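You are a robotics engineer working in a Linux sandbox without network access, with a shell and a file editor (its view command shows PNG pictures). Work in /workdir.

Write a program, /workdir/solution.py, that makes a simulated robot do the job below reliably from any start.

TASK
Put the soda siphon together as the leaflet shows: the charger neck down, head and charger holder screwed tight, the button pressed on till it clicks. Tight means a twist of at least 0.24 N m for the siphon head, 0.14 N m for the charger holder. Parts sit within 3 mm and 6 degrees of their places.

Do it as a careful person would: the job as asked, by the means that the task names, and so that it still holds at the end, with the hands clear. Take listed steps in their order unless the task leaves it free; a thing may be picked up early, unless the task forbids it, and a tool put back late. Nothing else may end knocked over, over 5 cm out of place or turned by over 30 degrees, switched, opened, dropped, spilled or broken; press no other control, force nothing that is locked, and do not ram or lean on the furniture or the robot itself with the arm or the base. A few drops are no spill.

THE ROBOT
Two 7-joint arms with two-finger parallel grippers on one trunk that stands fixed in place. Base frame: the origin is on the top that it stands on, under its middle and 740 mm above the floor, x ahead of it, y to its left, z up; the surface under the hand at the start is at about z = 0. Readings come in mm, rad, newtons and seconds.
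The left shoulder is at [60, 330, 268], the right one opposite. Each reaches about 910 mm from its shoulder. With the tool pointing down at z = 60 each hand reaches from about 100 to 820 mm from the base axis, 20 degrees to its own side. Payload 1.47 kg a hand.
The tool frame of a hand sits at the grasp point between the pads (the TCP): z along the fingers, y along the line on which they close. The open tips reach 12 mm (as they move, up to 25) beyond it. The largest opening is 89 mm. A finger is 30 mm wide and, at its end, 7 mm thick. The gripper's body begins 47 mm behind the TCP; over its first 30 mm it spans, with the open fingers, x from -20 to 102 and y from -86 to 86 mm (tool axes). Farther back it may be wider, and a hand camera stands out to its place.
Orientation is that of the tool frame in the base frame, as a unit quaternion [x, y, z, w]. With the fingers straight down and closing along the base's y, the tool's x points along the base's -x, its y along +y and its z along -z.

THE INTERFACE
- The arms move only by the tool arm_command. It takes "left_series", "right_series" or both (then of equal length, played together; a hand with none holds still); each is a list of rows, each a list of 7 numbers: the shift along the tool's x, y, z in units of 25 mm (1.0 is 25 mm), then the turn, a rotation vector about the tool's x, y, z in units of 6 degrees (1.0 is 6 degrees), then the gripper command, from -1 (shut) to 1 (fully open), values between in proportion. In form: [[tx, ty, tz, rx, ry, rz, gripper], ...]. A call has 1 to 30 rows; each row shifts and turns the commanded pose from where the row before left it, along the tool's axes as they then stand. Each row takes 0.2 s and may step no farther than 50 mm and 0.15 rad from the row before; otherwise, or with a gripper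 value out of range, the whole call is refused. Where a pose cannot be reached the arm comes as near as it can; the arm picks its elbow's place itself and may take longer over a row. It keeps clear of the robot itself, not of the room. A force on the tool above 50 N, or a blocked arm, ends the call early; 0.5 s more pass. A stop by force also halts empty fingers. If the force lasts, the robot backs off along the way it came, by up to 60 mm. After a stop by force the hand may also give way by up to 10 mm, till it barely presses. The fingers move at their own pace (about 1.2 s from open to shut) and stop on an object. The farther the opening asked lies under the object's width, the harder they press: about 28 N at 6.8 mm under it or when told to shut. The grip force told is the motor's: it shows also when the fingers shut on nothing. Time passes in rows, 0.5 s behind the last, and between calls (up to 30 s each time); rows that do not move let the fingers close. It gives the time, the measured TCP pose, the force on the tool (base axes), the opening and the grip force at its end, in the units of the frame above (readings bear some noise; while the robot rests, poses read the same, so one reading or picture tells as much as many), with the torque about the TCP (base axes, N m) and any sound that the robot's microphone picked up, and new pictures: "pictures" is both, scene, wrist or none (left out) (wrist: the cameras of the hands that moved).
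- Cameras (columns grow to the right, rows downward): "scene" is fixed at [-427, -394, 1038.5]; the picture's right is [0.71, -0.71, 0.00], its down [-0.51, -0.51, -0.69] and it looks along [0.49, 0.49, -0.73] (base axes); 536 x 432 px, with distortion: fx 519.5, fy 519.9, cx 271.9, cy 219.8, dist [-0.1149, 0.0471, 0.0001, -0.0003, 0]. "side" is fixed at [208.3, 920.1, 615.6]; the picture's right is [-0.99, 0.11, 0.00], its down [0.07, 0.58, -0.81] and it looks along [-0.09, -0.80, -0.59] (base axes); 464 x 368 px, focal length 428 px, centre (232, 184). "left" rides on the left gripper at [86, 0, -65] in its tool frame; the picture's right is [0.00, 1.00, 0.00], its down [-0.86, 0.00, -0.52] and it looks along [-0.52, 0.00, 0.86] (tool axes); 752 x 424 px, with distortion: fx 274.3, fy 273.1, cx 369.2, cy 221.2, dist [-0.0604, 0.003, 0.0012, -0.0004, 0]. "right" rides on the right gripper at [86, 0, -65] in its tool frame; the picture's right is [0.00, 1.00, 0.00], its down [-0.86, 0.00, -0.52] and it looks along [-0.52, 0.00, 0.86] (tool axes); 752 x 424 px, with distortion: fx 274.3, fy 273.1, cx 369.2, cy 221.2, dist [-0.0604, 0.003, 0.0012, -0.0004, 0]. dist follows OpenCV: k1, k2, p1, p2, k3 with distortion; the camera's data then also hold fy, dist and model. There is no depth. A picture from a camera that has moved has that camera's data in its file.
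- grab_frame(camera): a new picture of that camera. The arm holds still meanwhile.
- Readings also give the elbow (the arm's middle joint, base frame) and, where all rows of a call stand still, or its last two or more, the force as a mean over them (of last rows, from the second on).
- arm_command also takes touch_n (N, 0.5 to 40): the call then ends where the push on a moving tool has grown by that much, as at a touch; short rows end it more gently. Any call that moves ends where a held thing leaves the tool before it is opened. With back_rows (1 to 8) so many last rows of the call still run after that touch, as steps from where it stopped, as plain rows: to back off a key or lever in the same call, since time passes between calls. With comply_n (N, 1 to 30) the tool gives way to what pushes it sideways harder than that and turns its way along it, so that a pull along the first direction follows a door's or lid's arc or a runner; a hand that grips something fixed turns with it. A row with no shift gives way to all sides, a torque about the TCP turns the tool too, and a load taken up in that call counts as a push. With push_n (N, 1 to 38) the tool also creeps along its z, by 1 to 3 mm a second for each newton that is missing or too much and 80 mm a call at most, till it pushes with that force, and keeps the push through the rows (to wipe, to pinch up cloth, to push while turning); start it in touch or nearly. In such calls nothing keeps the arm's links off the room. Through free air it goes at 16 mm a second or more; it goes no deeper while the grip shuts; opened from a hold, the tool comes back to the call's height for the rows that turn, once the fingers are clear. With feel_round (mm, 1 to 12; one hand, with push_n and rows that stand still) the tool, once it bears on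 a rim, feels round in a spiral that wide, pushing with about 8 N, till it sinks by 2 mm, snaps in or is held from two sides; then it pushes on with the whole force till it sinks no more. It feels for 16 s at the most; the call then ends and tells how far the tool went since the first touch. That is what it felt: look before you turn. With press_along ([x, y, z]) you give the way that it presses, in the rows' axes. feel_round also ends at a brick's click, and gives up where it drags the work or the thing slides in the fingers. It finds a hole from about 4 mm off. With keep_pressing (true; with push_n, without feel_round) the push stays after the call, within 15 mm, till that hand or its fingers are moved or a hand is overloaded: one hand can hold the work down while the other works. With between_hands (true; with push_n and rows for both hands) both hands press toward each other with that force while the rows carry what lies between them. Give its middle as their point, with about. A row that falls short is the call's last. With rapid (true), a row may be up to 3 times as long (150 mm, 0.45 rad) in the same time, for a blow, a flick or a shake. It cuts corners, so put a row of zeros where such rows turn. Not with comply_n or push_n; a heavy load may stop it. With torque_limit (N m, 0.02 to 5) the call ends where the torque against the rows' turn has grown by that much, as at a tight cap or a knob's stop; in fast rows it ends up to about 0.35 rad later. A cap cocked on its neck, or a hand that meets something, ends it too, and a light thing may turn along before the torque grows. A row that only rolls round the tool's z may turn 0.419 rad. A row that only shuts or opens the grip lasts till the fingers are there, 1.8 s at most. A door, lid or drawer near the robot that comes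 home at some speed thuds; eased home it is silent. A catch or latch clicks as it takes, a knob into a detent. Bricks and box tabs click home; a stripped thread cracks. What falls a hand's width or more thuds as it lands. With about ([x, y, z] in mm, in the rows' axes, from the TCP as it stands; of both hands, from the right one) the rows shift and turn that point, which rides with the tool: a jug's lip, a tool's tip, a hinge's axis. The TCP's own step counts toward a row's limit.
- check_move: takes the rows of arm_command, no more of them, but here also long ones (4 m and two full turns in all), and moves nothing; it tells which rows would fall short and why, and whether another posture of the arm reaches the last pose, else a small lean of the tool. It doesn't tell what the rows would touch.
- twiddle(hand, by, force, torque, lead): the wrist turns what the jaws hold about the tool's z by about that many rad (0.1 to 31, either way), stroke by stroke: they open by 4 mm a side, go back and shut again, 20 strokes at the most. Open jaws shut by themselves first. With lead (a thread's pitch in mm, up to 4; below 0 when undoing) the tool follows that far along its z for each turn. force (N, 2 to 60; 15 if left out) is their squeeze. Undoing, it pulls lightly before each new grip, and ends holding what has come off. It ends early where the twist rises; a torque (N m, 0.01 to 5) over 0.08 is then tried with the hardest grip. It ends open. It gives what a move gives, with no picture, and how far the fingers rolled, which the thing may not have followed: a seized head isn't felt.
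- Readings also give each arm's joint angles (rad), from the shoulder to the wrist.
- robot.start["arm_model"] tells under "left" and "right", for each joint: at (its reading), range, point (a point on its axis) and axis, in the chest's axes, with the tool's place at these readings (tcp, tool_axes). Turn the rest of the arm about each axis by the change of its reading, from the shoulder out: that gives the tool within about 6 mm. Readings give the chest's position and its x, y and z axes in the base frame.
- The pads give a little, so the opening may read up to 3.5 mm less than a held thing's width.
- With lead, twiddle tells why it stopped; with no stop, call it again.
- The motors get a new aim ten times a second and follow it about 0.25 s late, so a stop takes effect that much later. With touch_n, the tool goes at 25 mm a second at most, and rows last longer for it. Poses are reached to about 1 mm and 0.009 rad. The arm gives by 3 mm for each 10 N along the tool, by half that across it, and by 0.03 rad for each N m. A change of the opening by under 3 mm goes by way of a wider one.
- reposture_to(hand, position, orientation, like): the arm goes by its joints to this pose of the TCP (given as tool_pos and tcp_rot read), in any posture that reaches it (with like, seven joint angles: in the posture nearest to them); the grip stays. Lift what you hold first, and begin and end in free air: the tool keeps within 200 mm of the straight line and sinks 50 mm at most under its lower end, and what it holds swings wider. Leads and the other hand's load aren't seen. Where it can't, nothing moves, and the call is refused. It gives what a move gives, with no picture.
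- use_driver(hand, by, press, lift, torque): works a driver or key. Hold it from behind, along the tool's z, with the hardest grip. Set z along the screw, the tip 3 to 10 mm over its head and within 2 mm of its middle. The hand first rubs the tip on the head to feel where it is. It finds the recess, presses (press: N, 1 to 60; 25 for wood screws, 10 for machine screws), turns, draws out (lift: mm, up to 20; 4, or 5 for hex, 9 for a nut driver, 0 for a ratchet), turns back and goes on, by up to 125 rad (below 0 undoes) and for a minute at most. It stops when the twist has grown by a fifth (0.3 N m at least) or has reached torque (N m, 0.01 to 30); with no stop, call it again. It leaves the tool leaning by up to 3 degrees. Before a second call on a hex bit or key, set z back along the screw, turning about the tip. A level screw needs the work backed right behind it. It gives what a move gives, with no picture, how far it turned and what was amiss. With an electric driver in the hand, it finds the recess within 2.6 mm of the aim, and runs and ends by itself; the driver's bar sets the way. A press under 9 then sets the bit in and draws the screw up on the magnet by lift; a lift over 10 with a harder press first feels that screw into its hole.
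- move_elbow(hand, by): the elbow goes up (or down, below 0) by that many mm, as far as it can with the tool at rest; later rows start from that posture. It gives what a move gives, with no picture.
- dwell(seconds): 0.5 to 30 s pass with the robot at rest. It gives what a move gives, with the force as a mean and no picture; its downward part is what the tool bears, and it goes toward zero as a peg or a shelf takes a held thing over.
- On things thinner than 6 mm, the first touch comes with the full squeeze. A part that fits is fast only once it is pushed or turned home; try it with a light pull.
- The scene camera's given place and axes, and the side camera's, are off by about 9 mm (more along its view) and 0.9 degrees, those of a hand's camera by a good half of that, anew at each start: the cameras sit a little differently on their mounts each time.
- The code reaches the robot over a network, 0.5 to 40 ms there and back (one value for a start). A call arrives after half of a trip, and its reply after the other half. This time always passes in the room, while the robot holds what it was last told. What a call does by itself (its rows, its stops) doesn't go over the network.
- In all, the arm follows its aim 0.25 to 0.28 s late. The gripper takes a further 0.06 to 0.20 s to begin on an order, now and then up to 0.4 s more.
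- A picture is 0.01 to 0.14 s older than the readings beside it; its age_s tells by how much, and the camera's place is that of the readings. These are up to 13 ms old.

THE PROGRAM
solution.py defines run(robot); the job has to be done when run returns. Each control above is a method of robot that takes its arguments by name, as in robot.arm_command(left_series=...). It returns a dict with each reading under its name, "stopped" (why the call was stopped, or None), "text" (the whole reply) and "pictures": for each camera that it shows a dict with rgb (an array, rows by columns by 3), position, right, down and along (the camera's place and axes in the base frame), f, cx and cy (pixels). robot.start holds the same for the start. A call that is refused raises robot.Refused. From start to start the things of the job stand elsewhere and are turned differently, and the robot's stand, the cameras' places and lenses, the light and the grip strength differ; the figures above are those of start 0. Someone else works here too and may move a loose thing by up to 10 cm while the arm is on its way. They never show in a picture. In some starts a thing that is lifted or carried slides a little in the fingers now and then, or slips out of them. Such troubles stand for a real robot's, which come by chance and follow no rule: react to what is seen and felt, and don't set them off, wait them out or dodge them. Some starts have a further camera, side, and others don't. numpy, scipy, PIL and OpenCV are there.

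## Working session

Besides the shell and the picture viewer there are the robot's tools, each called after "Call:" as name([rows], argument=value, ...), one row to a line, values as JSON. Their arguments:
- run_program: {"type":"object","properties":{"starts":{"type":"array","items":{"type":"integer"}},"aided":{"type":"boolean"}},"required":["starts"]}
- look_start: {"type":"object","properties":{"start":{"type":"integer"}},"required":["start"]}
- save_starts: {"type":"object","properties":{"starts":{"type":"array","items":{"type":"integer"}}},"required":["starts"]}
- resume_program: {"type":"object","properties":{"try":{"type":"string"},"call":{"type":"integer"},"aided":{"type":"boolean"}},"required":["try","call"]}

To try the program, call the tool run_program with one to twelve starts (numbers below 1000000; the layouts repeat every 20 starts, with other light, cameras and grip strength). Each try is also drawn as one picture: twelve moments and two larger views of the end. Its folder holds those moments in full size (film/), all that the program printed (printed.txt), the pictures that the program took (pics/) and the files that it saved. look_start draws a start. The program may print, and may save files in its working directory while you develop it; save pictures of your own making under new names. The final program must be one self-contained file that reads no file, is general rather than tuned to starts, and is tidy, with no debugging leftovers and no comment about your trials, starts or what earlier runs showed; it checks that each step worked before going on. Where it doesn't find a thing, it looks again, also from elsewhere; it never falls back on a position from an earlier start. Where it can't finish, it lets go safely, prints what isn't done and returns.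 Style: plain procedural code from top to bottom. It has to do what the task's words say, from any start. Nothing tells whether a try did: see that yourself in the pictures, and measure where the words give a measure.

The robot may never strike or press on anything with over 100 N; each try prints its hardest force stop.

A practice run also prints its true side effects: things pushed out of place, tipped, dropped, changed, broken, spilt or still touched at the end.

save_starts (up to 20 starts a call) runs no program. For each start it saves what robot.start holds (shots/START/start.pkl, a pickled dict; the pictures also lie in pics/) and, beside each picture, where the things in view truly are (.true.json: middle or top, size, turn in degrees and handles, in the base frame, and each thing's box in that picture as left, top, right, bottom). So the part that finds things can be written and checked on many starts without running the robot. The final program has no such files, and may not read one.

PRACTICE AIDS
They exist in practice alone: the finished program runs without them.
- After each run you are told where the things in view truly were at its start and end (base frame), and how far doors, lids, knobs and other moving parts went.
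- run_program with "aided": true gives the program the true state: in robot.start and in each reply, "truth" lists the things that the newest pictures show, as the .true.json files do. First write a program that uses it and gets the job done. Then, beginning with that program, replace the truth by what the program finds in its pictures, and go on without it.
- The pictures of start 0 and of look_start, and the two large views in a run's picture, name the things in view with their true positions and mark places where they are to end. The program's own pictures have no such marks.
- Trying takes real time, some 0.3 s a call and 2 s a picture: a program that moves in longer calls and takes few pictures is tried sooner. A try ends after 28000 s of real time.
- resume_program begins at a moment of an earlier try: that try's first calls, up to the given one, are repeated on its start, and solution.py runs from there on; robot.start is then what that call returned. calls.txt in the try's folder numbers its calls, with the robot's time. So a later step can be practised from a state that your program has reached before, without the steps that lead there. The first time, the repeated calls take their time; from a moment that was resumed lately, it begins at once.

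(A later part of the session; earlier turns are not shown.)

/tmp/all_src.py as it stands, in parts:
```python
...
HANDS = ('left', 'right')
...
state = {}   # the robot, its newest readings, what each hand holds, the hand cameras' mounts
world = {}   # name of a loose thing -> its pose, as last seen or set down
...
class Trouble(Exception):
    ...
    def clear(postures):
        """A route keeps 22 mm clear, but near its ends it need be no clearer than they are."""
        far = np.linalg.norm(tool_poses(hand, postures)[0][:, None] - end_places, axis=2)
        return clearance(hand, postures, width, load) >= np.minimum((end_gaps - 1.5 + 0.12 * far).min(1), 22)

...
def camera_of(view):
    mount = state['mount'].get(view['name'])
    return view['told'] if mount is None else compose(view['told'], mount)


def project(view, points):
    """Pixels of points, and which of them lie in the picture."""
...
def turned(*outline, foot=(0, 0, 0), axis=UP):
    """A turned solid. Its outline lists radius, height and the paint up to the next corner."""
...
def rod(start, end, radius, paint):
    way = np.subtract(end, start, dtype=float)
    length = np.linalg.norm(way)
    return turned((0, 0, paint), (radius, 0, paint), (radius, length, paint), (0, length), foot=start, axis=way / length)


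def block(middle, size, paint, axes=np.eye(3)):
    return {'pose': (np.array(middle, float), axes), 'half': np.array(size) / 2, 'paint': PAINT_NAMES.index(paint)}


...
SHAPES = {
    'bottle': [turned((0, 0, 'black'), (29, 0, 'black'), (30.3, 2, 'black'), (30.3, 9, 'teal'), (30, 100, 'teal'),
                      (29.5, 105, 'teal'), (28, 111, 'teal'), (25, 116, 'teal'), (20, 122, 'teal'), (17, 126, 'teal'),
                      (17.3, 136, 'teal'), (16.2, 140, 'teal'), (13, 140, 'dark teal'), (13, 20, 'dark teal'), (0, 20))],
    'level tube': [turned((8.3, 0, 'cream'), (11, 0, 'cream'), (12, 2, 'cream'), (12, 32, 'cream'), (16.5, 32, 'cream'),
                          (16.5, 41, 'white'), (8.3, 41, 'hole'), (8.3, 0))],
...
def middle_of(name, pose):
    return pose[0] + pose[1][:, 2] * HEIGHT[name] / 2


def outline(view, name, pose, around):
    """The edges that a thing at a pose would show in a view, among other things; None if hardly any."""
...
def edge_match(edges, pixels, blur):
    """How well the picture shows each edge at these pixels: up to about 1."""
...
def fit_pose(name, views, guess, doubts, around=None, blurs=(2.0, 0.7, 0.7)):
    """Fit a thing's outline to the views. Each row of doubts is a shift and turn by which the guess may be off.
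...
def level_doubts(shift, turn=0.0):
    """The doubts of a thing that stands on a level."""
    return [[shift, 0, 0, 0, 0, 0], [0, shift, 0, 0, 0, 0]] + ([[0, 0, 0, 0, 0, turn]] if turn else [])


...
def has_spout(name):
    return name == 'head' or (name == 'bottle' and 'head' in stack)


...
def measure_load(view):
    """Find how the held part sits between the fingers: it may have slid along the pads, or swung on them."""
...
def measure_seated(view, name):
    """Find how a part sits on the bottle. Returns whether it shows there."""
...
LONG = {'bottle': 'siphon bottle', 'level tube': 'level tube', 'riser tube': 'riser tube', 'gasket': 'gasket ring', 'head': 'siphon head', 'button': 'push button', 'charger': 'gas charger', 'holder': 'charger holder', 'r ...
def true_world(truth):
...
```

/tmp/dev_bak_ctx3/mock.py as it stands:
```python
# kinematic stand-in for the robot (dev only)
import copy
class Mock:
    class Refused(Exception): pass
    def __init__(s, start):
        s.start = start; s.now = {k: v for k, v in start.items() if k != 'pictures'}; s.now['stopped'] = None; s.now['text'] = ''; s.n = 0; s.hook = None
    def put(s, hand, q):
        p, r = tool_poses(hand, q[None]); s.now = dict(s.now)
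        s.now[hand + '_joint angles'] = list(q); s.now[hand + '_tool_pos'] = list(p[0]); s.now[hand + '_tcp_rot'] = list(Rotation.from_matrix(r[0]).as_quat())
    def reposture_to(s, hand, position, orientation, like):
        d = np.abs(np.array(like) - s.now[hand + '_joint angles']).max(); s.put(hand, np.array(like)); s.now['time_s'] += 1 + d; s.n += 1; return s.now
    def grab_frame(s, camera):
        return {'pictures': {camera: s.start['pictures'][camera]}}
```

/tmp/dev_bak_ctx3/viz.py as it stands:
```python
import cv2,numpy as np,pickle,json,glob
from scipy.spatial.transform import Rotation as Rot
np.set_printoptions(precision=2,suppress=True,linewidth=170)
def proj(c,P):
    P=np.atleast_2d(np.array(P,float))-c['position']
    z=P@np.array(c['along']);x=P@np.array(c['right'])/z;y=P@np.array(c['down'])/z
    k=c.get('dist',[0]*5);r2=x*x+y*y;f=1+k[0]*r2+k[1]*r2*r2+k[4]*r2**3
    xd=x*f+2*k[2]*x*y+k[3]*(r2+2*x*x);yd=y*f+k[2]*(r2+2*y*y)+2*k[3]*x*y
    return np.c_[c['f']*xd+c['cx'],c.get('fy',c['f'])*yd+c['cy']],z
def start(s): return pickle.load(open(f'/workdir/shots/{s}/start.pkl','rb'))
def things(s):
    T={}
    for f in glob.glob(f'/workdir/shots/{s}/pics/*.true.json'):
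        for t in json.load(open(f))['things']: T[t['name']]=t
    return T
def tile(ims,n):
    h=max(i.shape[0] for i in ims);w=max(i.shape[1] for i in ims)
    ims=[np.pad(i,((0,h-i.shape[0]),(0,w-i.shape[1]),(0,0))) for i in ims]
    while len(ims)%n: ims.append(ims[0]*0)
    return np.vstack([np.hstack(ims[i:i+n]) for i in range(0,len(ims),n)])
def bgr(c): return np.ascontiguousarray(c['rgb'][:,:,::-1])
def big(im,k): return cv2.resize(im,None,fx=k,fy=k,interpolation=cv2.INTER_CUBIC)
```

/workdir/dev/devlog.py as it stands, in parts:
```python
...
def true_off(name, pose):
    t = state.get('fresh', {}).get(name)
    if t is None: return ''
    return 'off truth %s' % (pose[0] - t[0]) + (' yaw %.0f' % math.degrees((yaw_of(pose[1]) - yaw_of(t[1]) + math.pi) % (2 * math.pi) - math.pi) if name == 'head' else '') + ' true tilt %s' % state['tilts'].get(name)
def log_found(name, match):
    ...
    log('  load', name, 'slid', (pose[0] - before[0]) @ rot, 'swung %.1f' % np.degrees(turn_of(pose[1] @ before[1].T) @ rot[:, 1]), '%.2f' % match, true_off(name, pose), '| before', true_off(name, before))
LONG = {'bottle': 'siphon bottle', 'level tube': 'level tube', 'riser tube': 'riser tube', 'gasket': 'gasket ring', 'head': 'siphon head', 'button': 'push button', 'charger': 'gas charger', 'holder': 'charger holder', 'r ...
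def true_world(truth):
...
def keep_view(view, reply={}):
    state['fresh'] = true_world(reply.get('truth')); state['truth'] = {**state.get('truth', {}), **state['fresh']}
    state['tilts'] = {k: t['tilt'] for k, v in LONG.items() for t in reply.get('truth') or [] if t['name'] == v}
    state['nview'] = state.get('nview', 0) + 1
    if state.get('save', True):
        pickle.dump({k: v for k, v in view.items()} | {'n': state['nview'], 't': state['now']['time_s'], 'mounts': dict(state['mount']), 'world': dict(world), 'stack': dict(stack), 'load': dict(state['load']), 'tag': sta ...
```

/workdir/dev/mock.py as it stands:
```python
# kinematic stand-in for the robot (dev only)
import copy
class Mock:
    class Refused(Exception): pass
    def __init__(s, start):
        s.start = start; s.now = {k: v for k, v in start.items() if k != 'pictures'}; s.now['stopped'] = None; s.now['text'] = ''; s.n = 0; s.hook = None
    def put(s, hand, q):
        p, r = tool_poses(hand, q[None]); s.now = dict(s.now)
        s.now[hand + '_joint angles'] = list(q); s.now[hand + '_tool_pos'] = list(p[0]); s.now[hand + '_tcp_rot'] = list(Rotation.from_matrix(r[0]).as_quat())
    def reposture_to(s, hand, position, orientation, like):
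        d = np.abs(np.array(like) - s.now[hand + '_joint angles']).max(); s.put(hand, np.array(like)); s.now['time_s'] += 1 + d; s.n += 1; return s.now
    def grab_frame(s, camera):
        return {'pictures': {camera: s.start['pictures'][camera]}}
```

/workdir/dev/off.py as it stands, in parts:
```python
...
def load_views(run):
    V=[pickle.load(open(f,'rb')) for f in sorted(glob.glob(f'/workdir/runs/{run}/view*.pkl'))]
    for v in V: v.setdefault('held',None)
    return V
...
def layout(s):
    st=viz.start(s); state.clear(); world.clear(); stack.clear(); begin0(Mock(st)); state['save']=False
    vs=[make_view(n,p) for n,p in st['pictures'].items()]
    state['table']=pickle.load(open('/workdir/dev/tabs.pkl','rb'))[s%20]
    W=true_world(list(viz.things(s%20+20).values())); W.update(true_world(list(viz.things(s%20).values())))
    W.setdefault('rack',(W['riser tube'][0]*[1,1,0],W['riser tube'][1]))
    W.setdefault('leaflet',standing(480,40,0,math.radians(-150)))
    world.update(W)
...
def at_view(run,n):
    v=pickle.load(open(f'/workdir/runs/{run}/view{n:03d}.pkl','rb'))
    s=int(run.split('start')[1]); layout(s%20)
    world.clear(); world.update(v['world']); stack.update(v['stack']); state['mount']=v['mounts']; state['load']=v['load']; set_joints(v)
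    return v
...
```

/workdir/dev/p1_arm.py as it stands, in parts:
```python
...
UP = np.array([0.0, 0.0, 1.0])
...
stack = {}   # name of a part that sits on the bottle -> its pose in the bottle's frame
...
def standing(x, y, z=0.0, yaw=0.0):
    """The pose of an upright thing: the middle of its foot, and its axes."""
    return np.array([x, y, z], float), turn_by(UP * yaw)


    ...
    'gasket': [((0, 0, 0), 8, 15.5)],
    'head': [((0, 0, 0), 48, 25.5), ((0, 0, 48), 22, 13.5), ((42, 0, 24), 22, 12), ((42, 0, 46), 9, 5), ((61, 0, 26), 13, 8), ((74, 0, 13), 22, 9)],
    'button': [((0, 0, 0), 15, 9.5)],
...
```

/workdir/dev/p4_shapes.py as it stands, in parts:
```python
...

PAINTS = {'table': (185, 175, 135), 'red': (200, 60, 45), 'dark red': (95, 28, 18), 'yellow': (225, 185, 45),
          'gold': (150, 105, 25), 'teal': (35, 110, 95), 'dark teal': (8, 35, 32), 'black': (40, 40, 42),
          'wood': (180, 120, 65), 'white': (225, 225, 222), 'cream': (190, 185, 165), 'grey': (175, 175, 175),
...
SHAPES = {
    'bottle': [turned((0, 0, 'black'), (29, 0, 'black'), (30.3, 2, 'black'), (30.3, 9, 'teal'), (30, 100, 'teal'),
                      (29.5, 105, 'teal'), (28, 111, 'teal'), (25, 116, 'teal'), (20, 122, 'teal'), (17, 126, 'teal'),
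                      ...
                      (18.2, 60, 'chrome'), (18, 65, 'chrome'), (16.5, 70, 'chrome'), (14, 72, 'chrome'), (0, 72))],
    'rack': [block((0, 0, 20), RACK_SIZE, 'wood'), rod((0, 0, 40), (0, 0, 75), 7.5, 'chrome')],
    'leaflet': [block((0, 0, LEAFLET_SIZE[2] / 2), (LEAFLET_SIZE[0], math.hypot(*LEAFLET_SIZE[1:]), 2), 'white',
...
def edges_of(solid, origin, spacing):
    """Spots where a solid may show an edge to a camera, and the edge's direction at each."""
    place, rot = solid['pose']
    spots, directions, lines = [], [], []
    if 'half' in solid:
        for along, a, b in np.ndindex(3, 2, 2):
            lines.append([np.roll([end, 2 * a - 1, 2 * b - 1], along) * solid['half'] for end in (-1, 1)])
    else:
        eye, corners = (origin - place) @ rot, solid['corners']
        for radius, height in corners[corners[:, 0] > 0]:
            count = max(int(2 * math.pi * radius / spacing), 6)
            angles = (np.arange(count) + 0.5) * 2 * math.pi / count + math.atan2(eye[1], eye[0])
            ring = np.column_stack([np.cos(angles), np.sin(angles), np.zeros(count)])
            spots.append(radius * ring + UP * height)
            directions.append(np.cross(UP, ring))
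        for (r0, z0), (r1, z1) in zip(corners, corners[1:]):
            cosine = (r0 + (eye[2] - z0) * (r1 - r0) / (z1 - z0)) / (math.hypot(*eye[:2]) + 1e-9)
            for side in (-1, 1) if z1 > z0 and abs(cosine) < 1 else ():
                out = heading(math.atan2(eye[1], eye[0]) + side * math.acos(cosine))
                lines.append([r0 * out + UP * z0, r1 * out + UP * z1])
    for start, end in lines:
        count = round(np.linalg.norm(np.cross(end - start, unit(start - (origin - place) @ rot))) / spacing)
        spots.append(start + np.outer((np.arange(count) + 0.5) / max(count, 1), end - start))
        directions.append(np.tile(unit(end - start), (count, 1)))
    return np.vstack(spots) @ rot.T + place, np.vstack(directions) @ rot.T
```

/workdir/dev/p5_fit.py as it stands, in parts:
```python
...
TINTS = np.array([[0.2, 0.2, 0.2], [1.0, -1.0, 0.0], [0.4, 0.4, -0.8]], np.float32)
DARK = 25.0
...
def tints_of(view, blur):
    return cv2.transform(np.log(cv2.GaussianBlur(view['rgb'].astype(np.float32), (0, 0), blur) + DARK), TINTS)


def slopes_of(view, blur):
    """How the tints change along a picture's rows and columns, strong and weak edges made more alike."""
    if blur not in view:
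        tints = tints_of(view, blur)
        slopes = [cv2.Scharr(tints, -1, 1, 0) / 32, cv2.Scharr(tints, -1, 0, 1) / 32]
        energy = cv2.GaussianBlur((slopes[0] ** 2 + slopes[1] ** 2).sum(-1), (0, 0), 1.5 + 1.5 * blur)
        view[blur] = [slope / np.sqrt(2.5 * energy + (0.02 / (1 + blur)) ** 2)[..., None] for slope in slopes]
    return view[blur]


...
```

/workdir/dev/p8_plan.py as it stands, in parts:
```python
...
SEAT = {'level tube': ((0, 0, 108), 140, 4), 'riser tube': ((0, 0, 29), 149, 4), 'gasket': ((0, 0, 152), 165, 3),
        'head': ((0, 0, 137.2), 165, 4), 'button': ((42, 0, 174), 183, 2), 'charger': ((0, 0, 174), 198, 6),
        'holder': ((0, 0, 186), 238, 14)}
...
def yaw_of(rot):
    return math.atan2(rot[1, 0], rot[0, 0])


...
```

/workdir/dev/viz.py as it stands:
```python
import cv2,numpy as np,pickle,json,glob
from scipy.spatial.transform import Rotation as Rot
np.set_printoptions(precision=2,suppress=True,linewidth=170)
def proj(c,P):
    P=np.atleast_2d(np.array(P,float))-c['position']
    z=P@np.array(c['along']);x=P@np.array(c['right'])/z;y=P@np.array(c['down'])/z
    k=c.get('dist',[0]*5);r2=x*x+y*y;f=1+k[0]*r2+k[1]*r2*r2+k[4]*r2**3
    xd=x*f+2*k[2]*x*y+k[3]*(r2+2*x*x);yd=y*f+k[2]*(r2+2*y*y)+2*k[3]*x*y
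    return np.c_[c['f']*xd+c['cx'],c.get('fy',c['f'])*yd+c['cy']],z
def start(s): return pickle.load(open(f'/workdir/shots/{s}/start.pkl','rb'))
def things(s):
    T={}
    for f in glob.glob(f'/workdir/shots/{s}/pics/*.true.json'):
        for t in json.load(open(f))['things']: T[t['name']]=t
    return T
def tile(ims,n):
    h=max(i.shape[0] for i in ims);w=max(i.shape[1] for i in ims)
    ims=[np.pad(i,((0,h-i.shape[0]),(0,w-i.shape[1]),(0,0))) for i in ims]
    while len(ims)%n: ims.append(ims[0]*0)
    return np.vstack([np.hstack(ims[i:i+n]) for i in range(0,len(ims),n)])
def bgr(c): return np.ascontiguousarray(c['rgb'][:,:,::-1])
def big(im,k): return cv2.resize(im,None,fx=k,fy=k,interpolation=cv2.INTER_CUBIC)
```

View /workdir/v/a.png

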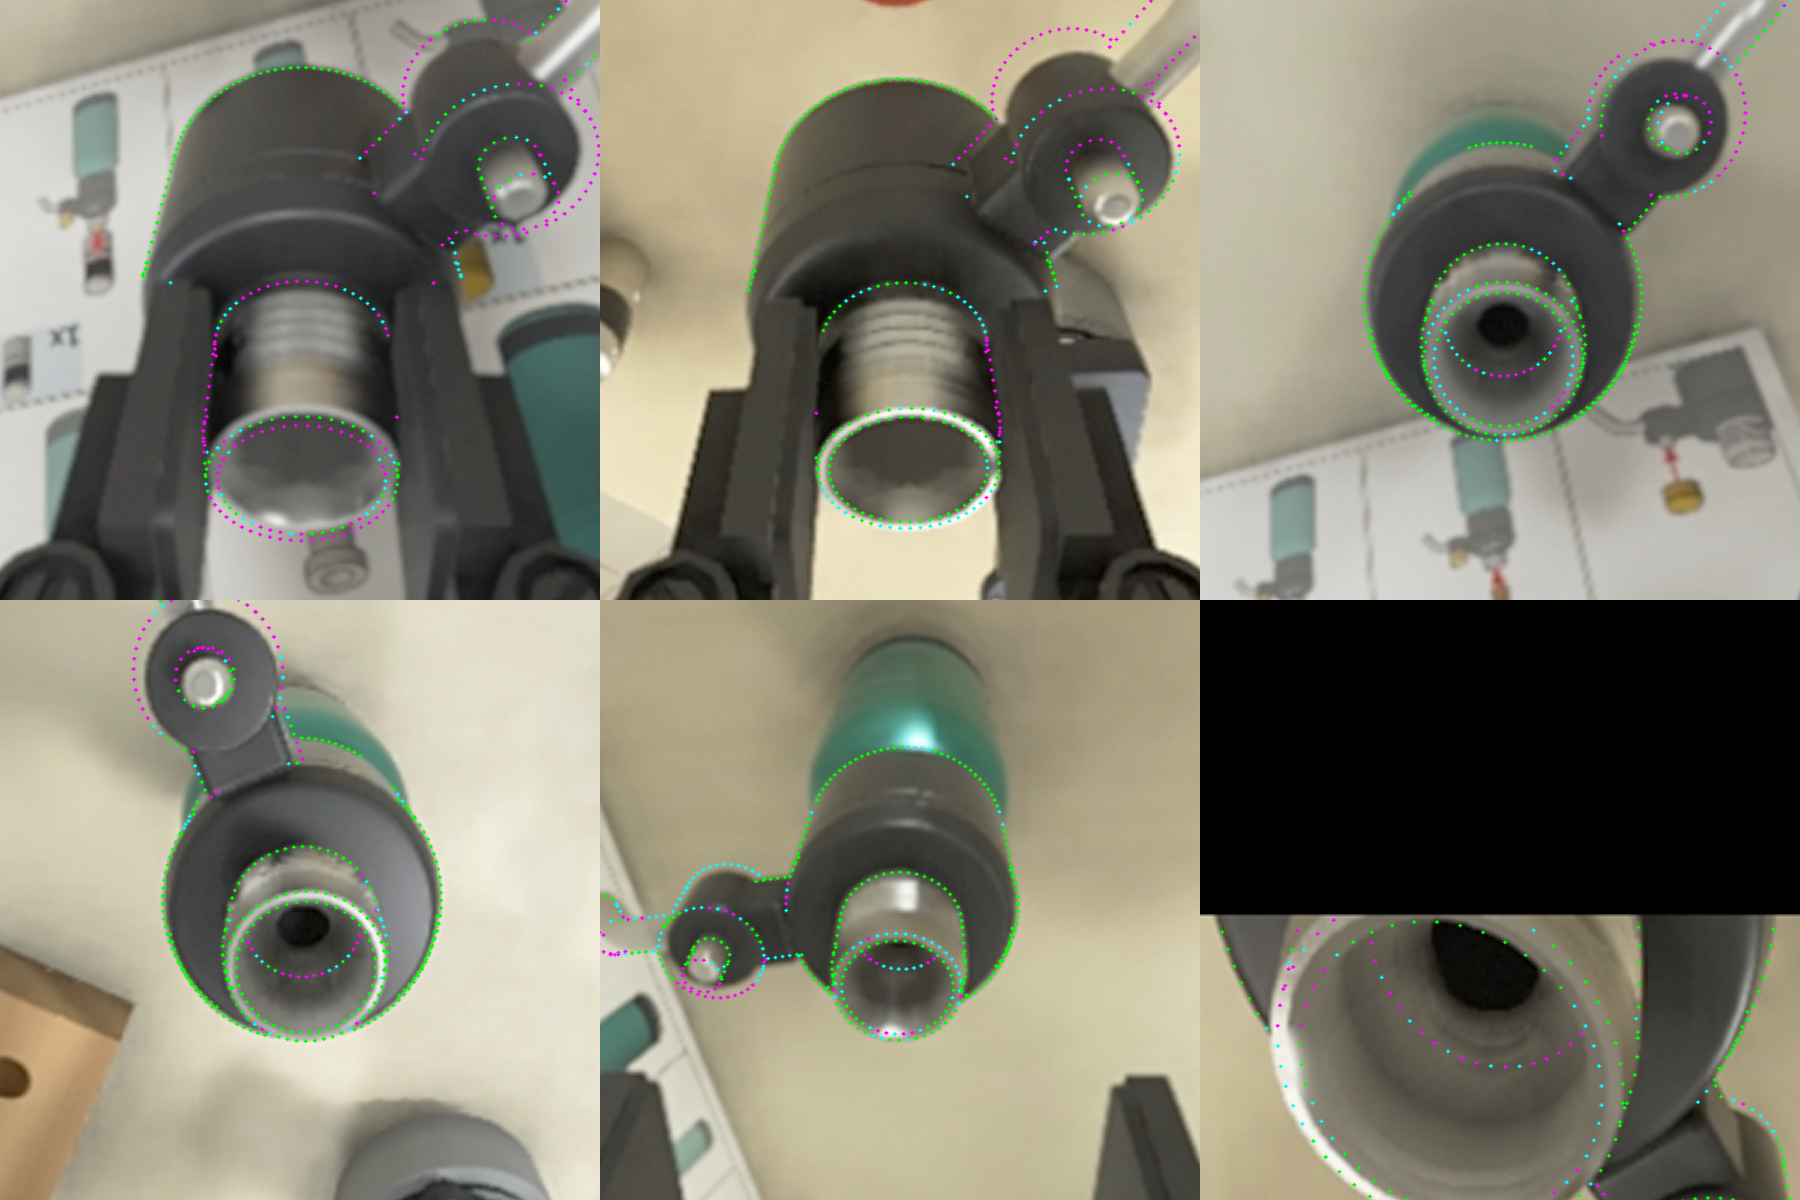

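```bash
cd /workdir; cat > /tmp/tune.py <<'E'
exec(open('/workdir/dev/off.py').read())
import sys
B={}
B['gasket']=(dict(R=15.6,r=7.,c=0.5,ci=0.5),lambda R,r,c,ci:[turned((r,0,'red'),(R-c,0,'red'),(R,c,'red'),(R,8-c,'red'),(R-c,8,'red'),(r,8,'dark red'),(r,0))] if 0 else [turned((r,ci,'red'),(R,c,'red'),(R,8-c,'red'),(r,8-ci,'dark red'),(r,ci))])
B['head']=(dict(R=25.5,h1=39.,R2=23.8,h2=45.,S=13.,S2=12.,s=10.5,top=70.,px=41.,pr=10.,p0=24.,p1=46.,aw=14.,a0=27.,a1=42.,vr=3.3,v1=55.,sr=3.6,z0=33.,x1=68.,z1=31.,x2=78.,z2=16.,z_0=0.,sh=46.),
 lambda R,h1,R2,h2,S,S2,s,top,px,pr,p0,p1,aw,a0,a1,vr,v1,sr,z0,x1,z1,x2,z2,z_0,sh:[turned((0,22,'black'),(18,22,'black'),(18,z_0,'black'),(R,z_0,'black'),(R,h1,'black'),(R2,h2,'black'),(22.5,sh,'black'),(S,sh,'chrome'),(S,63,'chrome'),(S2,top,'chrome'),(s,top,'hole'),(s,58,'hole'),(4,46,'black'),(0,46)),
  rod((px,0,p0),(px,0,p1),pr,'black'),block((30,0,(a0+a1)/2),(20,aw,a1-a0),'black'),rod((px,0,p1),(px,0,v1),vr,'chrome'),rod((49,0,z0),(x1,0,z1),sr,'chrome'),rod((x1-1,0,z1+1),(x2,0,z2),sr,'chrome')])
B['button']=(dict(R=9.4,h=13.,R2=8.,top=15.,z=0.),lambda R,h,R2,top,z:[turned((0,9,'yellow'),(4.5,9,'yellow'),(4.5,z,'yellow'),(R,z,'yellow'),(R,h,'yellow'),(R2,top,'yellow'),(0,top))])
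B['holder']=(dict(R=18.,Rb=18.2,b0=35.,b1=60.,h1=65.,R2=16.5,h2=70.,R3=14.,top=72.,z=0.),lambda R,Rb,b0,b1,h1,R2,h2,R3,top,z:[turned((0,66,'hole'),(13.5,66,'hole'),(13.5,z,'chrome'),(R,z,'chrome'),(Rb,b0,'black'),(Rb,b1,'chrome'),(R,h1,'chrome'),(R2,h2,'chrome'),(R3,top,'chrome'),(0,top))])
B['charger']=(dict(n=4.,n1=7.,R=8.8,h0=16.,h1=56.,R2=7.6,h2=60.,R3=4.5,h3=63.3),lambda n,n1,R,h0,h1,R2,h2,R3,h3:[turned((0,0,'gold'),(n,0,'gold'),(n,n1,'gold'),(5.2,9.5,'gold'),(R,h0,'gold'),(R,h1,'gold'),(R2,h2,'gold'),(R3,h3,'gold'),(0,64.3))])
B['level tube']=(dict(r=8.3,R0=11.,R1=12.,f0=32.,F=16.3,top=41.),lambda r,R0,R1,f0,F,top:[turned((r,0,'cream'),(R0,0,'cream'),(R1,2,'cream'),(R1,f0,'cream'),(F,f0,'cream'),(F,top,'white'),(r,top,'hole'),(r,0))])
B['riser tube']=(dict(r=4.,F=12.7,S=6.,s1=134.,S2=5.,b=2.3,top=136.),lambda r,F,S,s1,S2,b,top:[turned((0,0,'grey'),(r,0,'grey'),(r,120,'grey'),(F,120,'grey'),(F,123,'white'),(S,123,'grey'),(S,s1,'grey'),(S2,top,'white'),(b,top,'black'),(b,100,'black'),(0,100))])
B['bottle']=(dict(Rf=30.3,f=9.,R=30.,h1=100.,h2=105.,h3=111.,h4=116.,h5=122.,N=17.,h6=126.,N2=17.3,N3=16.2,n=13.),lambda Rf,f,R,h1,h2,h3,h4,h5,N,h6,N2,N3,n:[turned((0,0,'black'),(29,0,'black'),(Rf,2,'black'),(Rf,f,'teal'),(R,h1,'teal'),(29.5,h2,'teal'),(28,h3,'teal'),(25,h4,'teal'),(20,h5,'teal'),(N,h6,'teal'),(N2,136,'teal'),(N3,140,'teal'),(n,140,'dark teal'),(n,20,'dark teal'),(0,20))])
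def cases(name,far=330):
    out=[]
    for run in ['022_start20','022_start27','022_start32','022_start24']:
        for v in load_views(run):
            if v['name'] not in HANDS or v['n']<17 or (run[-2:]=='32' and v['n']>34) or (run[-2:]=='24' and v['n']>21): continue
            fresh=true_world(v['raw truth'])
            if name not in fresh: continue
            t=fresh[name]; state['mount']=v['mounts']; c=middle_of(name,t)
            if np.linalg.norm(c-camera_of(v)[0])>far or not project(v,c)[1]: continue
            if name in v['stack'] and list(v['stack'])[-1]!=name and not(name=='head'): continue
            if name=='bottle' and len(v['stack'])>0: continue
            around={k:p for k,p in v['truth'].items() if k!=name}
            if v['held'] and v['held'][0]!=name: around.pop(v['held'][0],None)
            out.append(dict(v=v,pose=t,true=t,around=around))
    return out
def refit(name,C):
    for c in C:
        state['mount']=c['v']['mounts']
        c['pose'],c['m']=fit_pose(name,[c['v']],c['true'],level_doubts(1.2,0.03*(name=='head')),c['around'])
def score(name,C):
    s=0
    for c in C:
        state['mount']=c['v']['mounts']; e=outline(c['v'],name,c['pose'],c['around'])
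        if e: s+=edge_match(e,e['pixels'],0.7)@e['weights']/(5+e['weights'].sum())
    return s/len(C)
if __name__=='__main__':
  layout(0); world.clear()
  for name in sys.argv[1:]:
    C=cases(name); refit(name,C); print(name,len(C),'old %.3f'%score(name,C))
    P,f=B[name]; P=dict(P)
    for steps in ((-1.6,-0.8,0.8,1.6),(-0.8,-0.4,0.4,0.8),(-0.4,-0.2,0.2,0.4),(-0.2,-0.1,0.1,0.2)):
        SHAPES[name]=f(**P); refit(name,C); best=score(name,C)
        for k in P:
            x=P[k]
            for d in steps:
                SHAPES[name]=f(**{**P,k:x+d}); s=score(name,C)
                if s>best+0.0004: best=s; P[k]=round(x+d,2)
        SHAPES[name]=f(**P)
    refit(name,C); print('  new %.3f'%score(name,C),P)
    print('  matches',np.sort([c['m'] for c in C]),'rms off',np.sqrt(np.mean([np.sum((c['pose'][0]-c['true'][0])**2) for c in C])))
E
(OMP_NUM_THREADS=1 python /tmp/tune.py head > /tmp/tune1.txt 2>&1 &) ; OMP_NUM_THREADS=1 timeout 560 python /tmp/tune.py gasket button holder charger 'level tube' 'riser tube' bottle; cat /tmp/tune1.txt
```

```text
gasket 14 old 0.692
  new 0.777 {'R': 15.8, 'r': 6.6, 'c': 0.7, 'ci': 1.4}
  matches [0.68 0.71 0.71 0.76 0.76 0.76 0.79 0.8  0.8  0.81 0.82 0.82 0.82 0.84] rms off 0.9985642771825677
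button 20 old 0.630
  new 0.691 {'R': 9.2, 'h': 13.8, 'R2': 8.8, 'top': 14.2, 'z': 1.4}
  matches [0.56 0.63 0.63 0.64 0.65 0.66 0.68 0.68 0.7  0.7  0.7  0.7  0.71 0.71 0.72 0.72 0.73 0.74 0.77 0.78] rms off 0.9718527892399356
holder 20 old 0.565
  new 0.669 {'R': 18.0, 'Rb': 18.2, 'b0': 36.6, 'b1': 59.6, 'h1': 65.0, 'R2': 16.1, 'h2': 69.6, 'R3': 12.4, 'top': 72.0, 'z': -0.4}
  matches [0.44 0.6  0.61 0.62 0.62 0.63 0.64 0.66 0.66 0.68 0.69 0.69 0.69 0.71 0.71 0.72 0.74 0.74 0.79 0.8 ] rms off 1.0443720520355906
charger 15 old 0.617
  new 0.646 {'n': 3.2, 'n1': 6.4, 'R': 8.3, 'h0': 14.4, 'h1': 55.6, 'R2': 7.6, 'h2': 59.4, 'R3': 4.6, 'h3': 63.3}
  matches [0.38 0.47 0.51 0.53 0.58 0.62 0.65 0.72 0.73 0.73 0.74 0.75 0.75 0.77 0.77] rms off 0.9733213014858817
level tube 16 old 0.632
  new 0.668 {'r': 8.7, 'R0': 9.8, 'R1': 11.9, 'f0': 31.8, 'F': 16.7, 'top': 40.8}
  matches [0.39 0.43 0.62 0.63 0.65 0.66 0.66 0.67 0.67 0.7  0.74 0.75 0.76 0.76 0.79 0.8 ] rms off 0.9911362779039319
riser tube 16 old 0.368
  new 0.417 {'r': 4.7, 'F': 13.3, 'S': 4.1, 's1': 135.8, 'S2': 5.0, 'b': 2.3, 'top': 135.8}
  matches [0.   0.16 0.31 0.33 0.34 0.37 0.38 0.39 0.43 0.44 0.44 0.46 0.62 0.66 0.67 0.67] rms off 0.8715649620386865
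bottle 5 old 0.648
  new 0.707 {'Rf': 29.4, 'f': 12.0, 'R': 29.5, 'h1': 101.6, 'h2': 103.4, 'h3': 110.6, 'h4': 113.6, 'h5': 122.0, 'N': 17.0, 'h6': 126.0, 'N2': 17.7, 'N3': 16.2, 'n': 13.6}
  matches [0.64 0.68 0.72 0.74 0.75] rms off 1.108225694823688
```

```bash
cd /workdir; sleep 120; cat /tmp/tune1.txt; python - <<'E'
import re
p='/workdir/dev/p5_fit.py'; s=open(p).read()
old=s[s.index("        tints = tints_of(view, blur)\n"):s.index("        energy =")]
new='''        rgb = cv2.GaussianBlur(view['rgb'].astype(np.float32), (0, 0), blur)
        level = cv2.GaussianBlur(rgb, (0, 0), 2.0 + blur) + DARK
        slopes = [cv2.transform(cv2.Scharr(rgb, -1, *way) / 32 / level, TINTS) for way in ((1, 0), (0, 1))]
'''
open(p,'w').write(s.replace(old,new))
E
OMP_NUM_THREADS=1 timeout 400 python /tmp/tune.py gasket button charger bottle
```

```text
gasket 14 old 0.710
  new 0.778 {'R': 16.0, 'r': 6.5, 'c': 0.9, 'ci': 1.4}
  matches [0.65 0.71 0.71 0.75 0.75 0.77 0.79 0.81 0.82 0.82 0.83 0.83 0.83 0.84] rms off 1.0007625256062471
button 20 old 0.637
  new 0.699 {'R': 9.4, 'h': 13.6, 'R2': 8.8, 'top': 14.2, 'z': 1.4}
  matches [0.54 0.59 0.64 0.64 0.67 0.68 0.69 0.71 0.71 0.71 0.71 0.72 0.72 0.72 0.73 0.73 0.75 0.76 0.77 0.8 ] rms off 0.9383357080996565
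charger 15 old 0.629
  new 0.646 {'n': 3.9, 'n1': 5.4, 'R': 8.6, 'h0': 14.8, 'h1': 55.2, 'R2': 7.6, 'h2': 59.6, 'R3': 4.4, 'h3': 63.3}
  matches [0.39 0.46 0.49 0.52 0.59 0.64 0.65 0.72 0.73 0.73 0.73 0.74 0.74 0.76 0.77] rms off 0.9478102026838169
bottle 5 old 0.656
  new 0.708 {'Rf': 29.6, 'f': 11.6, 'R': 29.6, 'h1': 102.4, 'h2': 104.2, 'h3': 111.4, 'h4': 114.4, 'h5': 122.0, 'N': 17.0, 'h6': 126.0, 'N2': 18.1, 'N3': 16.4, 'n': 13.6}
  matches [0.62 0.69 0.71 0.75 0.77] rms off 1.1014311741799327
```

```bash
cd /workdir; cat /tmp/tune1.txt; pgrep -af tune.py
```

```text
head 46 old 0.567
  new 0.702 {'R': 25.1, 'h1': 38.4, 'R2': 23.8, 'h2': 44.6, 'S': 13.2, 'S2': 12.2, 's': 10.5, 'top': 70.0, 'px': 41.0, 'pr': 10.0, 'p0': 26.0, 'p1': 45.2, 'aw': 14.8, 'a0': 27.8, 'a1': 42.0, 'vr': 3.5, 'v1': 53.4, 'sr': 3.6, 'z0': 33.0, 'x1': 68.0, 'z1': 31.0, 'x2': 77.2, 'z2': 16.0, 'z_0': -0.8, 'sh': 46.0}
  matches [0.46 0.51 0.6  0.61 0.63 0.63 0.63 0.65 0.65 0.66 0.67 0.67 0.67 0.67 0.68 0.68 0.69 0.69 0.69 0.69 0.69 0.7  0.72 0.72 0.72 0.73 0.73 0.73 0.73 0.73 0.74 0.74 0.74 0.75 0.75 0.75 0.75 0.76 0.76
 0.77 0.78 0.79 0.79 0.79 0.8  0.83] rms off 1.2407053860215478
```

```bash
cd /workdir; python - <<'E'
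p='/workdir/dev/p4_shapes.py'; s=open(p).read()
a=s.index("    'bottle': [turned"); b=s.index("    'rack': [block")
new='''    'bottle': [turned((0, 0, 'black'), (29, 0, 'black'), (29.8, 2, 'black'), (29.8, 11.5, 'teal'), (29.7, 102, 'teal'),
                      (29.4, 104.5, 'teal'), (28, 111, 'teal'), (25, 115, 'teal'), (20, 122, 'teal'), (17, 126, 'teal'),
                      (17.7, 136, 'teal'), (16.3, 140, 'teal'), (13.5, 140, 'dark teal'), (13.5, 20, 'dark teal'), (0, 20))],
    'level tube': [turned((8.7, 0, 'cream'), (10.3, 0, 'cream'), (12, 2, 'cream'), (12, 32, 'cream'), (16.6, 32, 'cream'),
                          (16.6, 41, 'white'), (8.7, 41, 'hole'), (8.7, 0))],
    'riser tube': [turned((2.3, 0, 'grey'), (4.3, 0, 'grey'), (4.3, 120, 'grey'), (13, 120, 'grey'), (13, 123, 'white'),
                          (6, 123, 'white'), (6, 135, 'white'), (5.2, 136, 'white'), (2.3, 136, 'black'), (2.3, 0))],
    'gasket': [turned((6.5, 1.4, 'red'), (15.9, 0.8, 'red'), (15.9, 7.2, 'red'), (6.5, 6.6, 'dark red'), (6.5, 1.4))],
    'head': [turned((0, 22, 'black'), (18, 22, 'black'), (18, -0.5, 'black'), (25.3, -0.5, 'black'), (25.3, 38.5, 'black'),
                    (23.8, 44.6, 'black'), (22.5, 46, 'black'), (13.2, 46, 'chrome'), (13.2, 63, 'chrome'), (12.2, 70, 'chrome'),
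                    (10.5, 70, 'hole'), (10.5, 58, 'hole'), (4, 46, 'black'), (0, 46)),
             rod((41, 0, 26), (41, 0, 45.3), 10, 'black'), block((30, 0, 35), (20, 14.8, 14), 'black'),
             rod((41, 0, 45.3), (41, 0, 53.5), 3.5, 'chrome'),
             rod((49, 0, 33), (68, 0, 31), 3.6, 'chrome'), rod((67, 0, 32), (77.2, 0, 16), 3.6, 'chrome')],
    'button': [turned((0, 9, 'gold'), (4.5, 9, 'gold'), (4.5, 1, 'yellow'), (9.4, 1, 'yellow'), (9.4, 13.6, 'yellow'),
                      (8.8, 14.4, 'yellow'), (0, 14.4))],
    'charger': [turned((0, 0, 'gold'), (3.9, 0, 'gold'), (3.9, 6, 'gold'), (5.2, 9.5, 'gold'), (8.7, 15, 'gold'), (8.7, 55.5, 'gold'),
                       (7.6, 59.6, 'gold'), (4.4, 63.3, 'gold'), (0, 64.3))],
    'holder': [turned((0, 66, 'hole'), (13.5, 66, 'hole'), (13.5, 0, 'chrome'), (18, 0, 'chrome'), (18.2, 36.6, 'black'),
                      (18.2, 59.6, 'chrome'), (18, 65, 'chrome'), (16.1, 69.6, 'chrome'), (12.4, 72, 'chrome'), (0, 72))],
'''
s=s[:a]+new+s[b:]
s=s.replace("count = max(int(2 * math.pi * radius / spacing), 6)","count = max(int(2 * math.pi * radius / spacing), 10)")
open(p,'w').write(s)
p='/workdir/dev/p1_arm.py'; s=open(p).read()
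s=s.replace("((42, 0, 24), 22, 12), ((42, 0, 46), 9, 5)","((41, 0, 25), 21, 11), ((41, 0, 46), 9, 5)")
open(p,'w').write(s)
p='/workdir/dev/p8_plan.py'; s=open(p).read()
s=s.replace("((42, 0, 174), 183, 2)","((41, 0, 174), 183, 2)")
open(p,'w').write(s)
E
cat > /tmp/t34.py <<'E'
exec(open('/workdir/dev/off.py').read())
R=['022_start20','022_start27','022_start32']
for run in R:
    for v in load_views(run):
        if v['n']<17 or (run==R[2] and v['n']>34): continue
        v=at_view(run,v['n']); state['fresh']=true_world(v['raw truth']); state['tilts']={k: t['tilt'] for k, w in LONG.items() for t in v['raw truth'] if t['name'] == w}; state['now']['time_s']=v['n']
        if v['held']: measure_load(v)
        if 'bottle' in state['fresh'] and np.linalg.norm(camera_of(v)[0]-world['bottle'][0]-UP*150)<260:
            if 'head' in stack: world['bottle']=standing(*world['bottle'][0],yaw_of(v['truth']['head'][1]))
            pose,m=fit_pose('bottle',[v],world['bottle'],level_doubts(4.0, 0.12 * has_spout('bottle'))); world['bottle']=pose; print('      bottle %.2f'%m,end=' ')
            if stack: measure_seated(v,list(stack)[-1])
            else: print()
            if list(stack)[-1:]==['level tube']:
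                stack['riser tube']=standing(0,0,29); print('      false:',end=''); measure_seated(v,'riser tube')
E
python /tmp/t34.py | sed 's/true tilt//g' | cut -c1-150
```

```text
[18]   load level tube slid [ 0.28  0.79 -0.38] swung 0.1 0.69 off truth [ 0.27 -0.53 -0.1 ]  0 | before off truth [ 0.2   0.34 -0.4 ]  0
      bottle 0.68 
      bottle 0.73 [19]   seated level tube [348.34 227.36 107.87] 0.76 off truth [-0.66 -0.64 -0.13]  0 
      false:[19]   seated riser tube [349.02 227.14  26.56] 0.18 off truth [ 144.02 -202.86   20.56]  0 
[21]   load riser tube slid [-1.38  0.26  0.24] swung -0.6 0.36 off truth [-0.47  0.22 -0.44]  0 | before off truth [ 0.01 -1.09 -0.2 ]  0
      bottle 0.75 [21]   seated level tube [348.15 227.16 108.39] 0.70 off truth [-0.85 -0.84  0.39]  0 
      false:[21]   seated riser tube [348.22 227.43  28.8 ] 0.17 off truth [   7.22  -45.57 -146.2 ]  0 
      bottle 0.76 [22]   seated riser tube [348.88 227.18  27.92] 0.59 off truth [-1.12  0.18 -1.08]  0 
[24]   load gasket slid [-0.13  0.6  -0.26] swung -0.0 0.75 off truth [-0.13 -0.99  0.26]  0 | before off truth [ 0.35 -0.61 -0.  ]  0
      bottle 0.69 [24]   seated riser tube [349.24 226.53  28.05] 0.56 off truth [-0.76 -0.47 -0.95]  0 
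      bottle 0.69 [25]   seated gasket [348.83 226.08 152.4 ] 0.81 off truth [-0.17 -0.92  0.4 ]  0 
      bottle 0.00 [26]   seated gasket [349.07 226.3  152.  ] 0.00 off truth [ 0.07 -0.7   0.  ]  0 
[27]   load head slid [-1.5   0.52  1.11] swung -0.9 0.57 off truth [ 0.86  0.79 -1.31] yaw -1  0 | before off truth [-0.72  0.84 -0.2 ] yaw 1  0
      bottle 0.74 [27]   seated gasket [348.86 227.43 151.39] 0.82 off truth [-0.14  0.43 -0.61]  0 
      bottle 0.68 [28]   seated head [348.33 228.78 135.33] 0.74 off truth [-0.42  0.6  -1.67] yaw -1  0 
      bottle 0.74 [29]   seated head [348.18 228.44 136.78] 0.79 off truth [-0.57  0.26 -0.22] yaw -1  0 
      bottle 0.74 [30]   seated head [356.93 228.41 127.92] 0.78 off truth [-0.54  0.18 -0.08] yaw -1  0 
      bottle 0.67 [31]   seated head [355.87 229.1  127.41] 0.69 off truth [ 0.39  0.87 -0.59] yaw -0  0 
      bottle 0.73 [32]   seated head [355.06 229.27 127.42] 0.78 off truth [-0.44  0.58 -0.58] yaw -0  0 
      bottle 0.64 [33]   seated head [356.3  229.25 128.  ] 0.00 off truth [0.8  0.56 0.  ] yaw 2  0 
[34]   load button slid [-0.67  0.3   1.52] swung -0.7 0.56 off truth [-0.75  0.35 -1.51]  0 | before off truth [-1.49  0.3   0.  ]  0
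      bottle 0.65 [34]   seated head [355.41 229.7  126.3 ] 0.76 off truth [-0.09  1.   -1.7 ] yaw -1  0 
      bottle 0.60 [35]   seated button [393.72 244.99 172.01] 0.75 off truth [ 0.72  0.99 -1.99]  0 
[37]   load charger slid [-0.01  0.29  1.05] swung -0.7 0.33 off truth [ 0.46  0.75 -1.05]  1 | before off truth [ 0.2   0.89 -0.  ]  1
      bottle 0.66 [37]   seated button [394.64 244.92 173.5 ] 0.66 off truth [ 1.64  0.92 -0.5 ]  0 
      bottle 0.62 [38]   seated charger [357.05 229.55 173.5 ] 0.59 off truth [ 1.05  0.55 -0.5 ]  0 
[40]   load holder slid [-0.39  0.02  1.06] swung -0.2 0.48 off truth [ 0.36 -0.44 -0.56]  0 | before off truth [-0.   -0.58  0.5 ]  0
      bottle 0.69 [40]   seated charger [354.8  229.24 174.02] 0.48 off truth [-1.2   0.24  0.02]  0 
      bottle 0.68 [41]   seated holder [352.94 229.22 184.99] 0.63 off truth [-0.06  0.22 -1.01]  0 
      bottle 0.70 [42]   seated holder [352.91 229.02 186.07] 0.74 off truth [-0.09  0.02  0.07]  0 
      bottle 0.73 [43]   seated holder [359.27 228.07 174.32] 0.72 off truth [0.27 0.07 0.32]  0 
      bottle 0.66 [44]   seated holder [359.09 227.97 174.12] 0.68 off truth [ 0.09 -0.03  0.12]  0 
      bottle 0.73 [45]   seated holder [359.48 227.79 173.66] 0.75 off truth [ 0.48 -0.21 -0.34]  0 
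      bottle 0.64 
[18]   load level tube slid [-0.38  0.76  0.77] swung -0.2 0.68 off truth [-0.75 -0.59 -0.47]  0 | before off truth [ 0.09 -0.54  0.3 ]  0
      bottle 0.76 
      bottle 0.64 [19]   seated level tube [ 164.62 -131.6   107.62] 0.64 off truth [-0.38 -0.6  -0.38]  0 
      false:[19]   seated riser tube [ 164.73 -131.48   29.12] 0.09 off truth [ -32.27 -227.48   23.12]  0 
[21]   load riser tube slid [-0.5  -0.77 -0.14] swung 0.2 0.35 off truth [-1.36  1.78  0.43]  1 | before off truth [-1.78  0.96  0.3 ]  1
      bottle 0.70 [21]   seated level tube [ 165.39 -129.54  109.11] 0.68 off truth [0.39 1.46 1.11]  0 
      false:[21]   seated riser tube [ 165.28 -128.87   29.04] 0.13 off truth [  20.28  -34.87 -144.96]  1 
      bottle 0.72 [22]   seated riser tube [ 166.4  -129.02   28.12] 0.57 off truth [-0.6   1.98 -0.88]  0 
[24]   load gasket slid [ 0.8   0.4  -0.36] swung -0.4 0.76 off truth [ 1.51 -1.21  0.36]  1 | before off truth [ 1.57 -2.1   0.  ]  1
      bottle 0.71 [24]   seated riser tube [ 167.18 -131.75   30.3 ] 0.61 off truth [ 0.18 -0.75  1.3 ]  0 
      bottle 0.59 [25]   seated gasket [ 167.91 -131.27  152.64] 0.81 off truth [ 0.91 -0.27  0.64]  0 
      bottle 0.62 [26]   seated gasket [ 164.82 -129.96  152.  ] 0.00 off truth [-2.18  1.04  0.  ]  0 
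[27]   load head slid [-0.87  0.52  0.48] swung -0.8 0.56 off truth [-0.08 -0.28 -0.09] yaw -0  0 | before off truth [ 0.81 -0.75  0.4 ] yaw -3  0
      bottle 0.66 [27]   seated gasket [ 166.75 -131.36  151.6 ] 0.83 off truth [-0.25 -0.36 -0.4 ]  0 
      bottle 0.75 [28]   seated head [ 164.7  -131.03  137.4 ] 0.75 off truth [-0.33 -0.58  0.4 ] yaw -0  0 
      bottle 0.70 [29]   seated head [ 166.36 -128.59  137.47] 0.73 off truth [1.32 1.86 0.47] yaw 0  0 
      bottle 0.70 [30]   seated head [ 169.46 -115.85  128.76] 0.75 off truth [1.18 2.2  0.76] yaw 0  0 
      bottle 0.70 [31]   seated head [ 171.65 -112.5   128.33] 0.73 off truth [1.59 1.52 0.33] yaw -0  0 
      bottle 0.66 [32]   seated head [ 172.31 -112.37  128.72] 0.69 off truth [2.25 1.65 0.72] yaw 0  0 
      bottle 0.70 [33]   seated head [ 172.12 -113.14  128.69] 0.75 off truth [1.44 2.   0.69] yaw -0  0 
[35]   load button slid [ 0.16 -0.3   1.28] swung 0.1 0.59 off truth [-1.12 -1.17 -1.68]  0 | before off truth [-1.04 -1.5  -0.4 ]  0
      bottle 0.76 [35]   seated head [ 170.3  -114.41  128.82] 0.79 off truth [-0.37  0.73  0.82] yaw 0  0 
      bottle 0.68 [36]   seated button [ 131.35 -128.84  173.07] 0.72 off truth [-0.65  0.16 -0.93]  0 
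      bottle 0.00 [37]   seated button [ 130.82 -129.29  174.  ] 0.00 off truth [-1.18 -0.29  0.  ]  0 
[38]   load charger slid [-0.05  0.77  0.19] swung 0.1 0.57 off truth [ 0.59 -1.1  -0.07]  1 | before off truth [ 0.64 -0.32  0.11]  1
      bottle 0.64 [38]   seated button [ 131.96 -129.99  171.6 ] 0.74 off truth [-0.04 -0.99 -2.4 ]  0 
      bottle 0.68 [39]   seated charger [ 171.7  -115.03  173.31] 0.49 off truth [ 0.7  -0.03 -0.69]  0 
      bottle 0.51 [40]   seated charger [ 168.52 -111.21  174.  ] 0.00 off truth [-2.48  3.79  0.  ]  0 
[41]   load holder slid [-0.14 -0.09  0.05] swung 0.4 0.59 off truth [-1.11 -0.71  0.38]  0 | before off truth [-0.96 -0.62  0.4 ]  0
      bottle 0.68 [41]   seated charger [ 169.82 -115.21  174.85] 0.57 off truth [-1.18 -0.21  0.85]  0 
      bottle 0.69 [42]   seated holder [ 170.23 -114.97  187.15] 0.71 off truth [-0.77  0.03  1.15]  0 
      bottle 0.74 [43]   seated holder [ 171.46 -115.16  186.21] 0.81 off truth [ 0.46 -0.16  0.21]  0 
      bottle 0.68 [44]   seated holder [ 185.38 -140.76  173.73] 0.67 off truth [ 1.38 -0.76 -0.27]  0 
      bottle 0.65 [45]   seated holder [ 185.73 -139.43  173.68] 0.64 off truth [ 0.73 -1.43 -0.32]  0 
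      bottle 0.67 [46]   seated holder [ 185.92 -139.27  173.56] 0.66 off truth [ 0.92 -0.27 -0.44]  0 
      bottle 0.00 
[18]   load level tube slid [-1.95  0.34 -3.58] swung -0.9 0.44 off truth [-1.09 -0.8  -0.42]  1 | before off truth [ 0.21  0.69 -4.  ]  1
      bottle 0.74 
      bottle 0.72 [19]   seated level tube [251.21  66.42 109.02] 0.68 off truth [0.21 0.42 1.02]  0 
      false:[19]   seated riser tube [251.42  66.75  27.06] 0.11 off truth [-211.58 -438.25   21.06]  0 
[21]   load riser tube slid [-2.59 -0.18  0.06] swung -1.0 0.34 off truth [-0.28  2.42  0.45]  1 | before off truth [-0.03 -0.16  0.5 ]  1
      bottle 0.73 [21]   seated level tube [251.25  66.14 108.86] 0.70 off truth [0.25 0.14 0.86]  0 
      false:[21]   seated riser tube [251.07  66.55  28.95] 0.16 off truth [   8.07  -44.45 -144.05]  1 
      bottle 0.71 [22]   seated riser tube [251.21  64.84  27.89] 0.57 off truth [ 0.21  0.84 -1.11]  0 
      bottle 0.63 [23]   seated riser tube [252.72  65.82  29.  ] 0.00 off truth [1.72 1.82 0.  ]  0 
[24]   load gasket slid [-0.75 -0.69 -0.98] swung -0.5 0.66 off truth [-0.55  0.86  0.38]  1 | before off truth [-0.08 -0.05 -0.6 ]  1
      bottle 0.65 [24]   seated riser tube [251.3   65.43  28.62] 0.58 off truth [ 0.3   1.43 -0.38]  0 
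      bottle 0.70 [25]   seated gasket [252.2   66.26 152.63] 0.82 off truth [0.2  0.26 0.63]  0 
[27]   load head slid [-0.29 -0.51 -0.7 ] swung -0.5 0.65 off truth [-0.32  0.17  0.7 ] yaw -0  0 | before off truth [-0.05 -0.36  0.  ] yaw 2  0
      bottle 0.72 [27]   seated gasket [252.11  65.91 151.84] 0.83 off truth [ 0.11 -0.09 -0.16]  0 
      bottle 0.76 [28]   seated head [250.68  66.19 137.79] 0.77 off truth [ 0.12 -0.22  0.79] yaw -0  0 
      bottle 0.72 [29]   seated head [250.42  66.5  137.45] 0.72 off truth [-0.14  0.1   0.45] yaw 0  0 
      bottle 0.68 [30]   seated head [256.69  74.38 128.86] 0.71 off truth [-0.13  0.63  0.86] yaw 0  0 
      bottle 0.58 [31]   seated head [255.76  75.35 128.34] 0.60 off truth [-0.29  0.01  0.34] yaw 1  0 
      bottle 0.67 [32]   seated head [253.58  74.8  128.7 ] 0.69 off truth [-0.42  0.55  0.7 ] yaw -0  0 
      bottle 0.00 [33]   seated head [253.8   74.89 128.  ] 0.00 off truth [-0.2   0.65  0.  ] yaw 0  0 
[34]   load button slid [-0.06  0.03 -0.09] swung 0.2 0.65 off truth [-0.43  0.09 -0.2 ]  0 | before off truth [-0.41  0.11 -0.3 ]  0
      bottle 0.49 [34]   seated head [253.72  74.46 128.79] 0.57 off truth [-0.27  0.21  0.79] yaw -0  0 
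```

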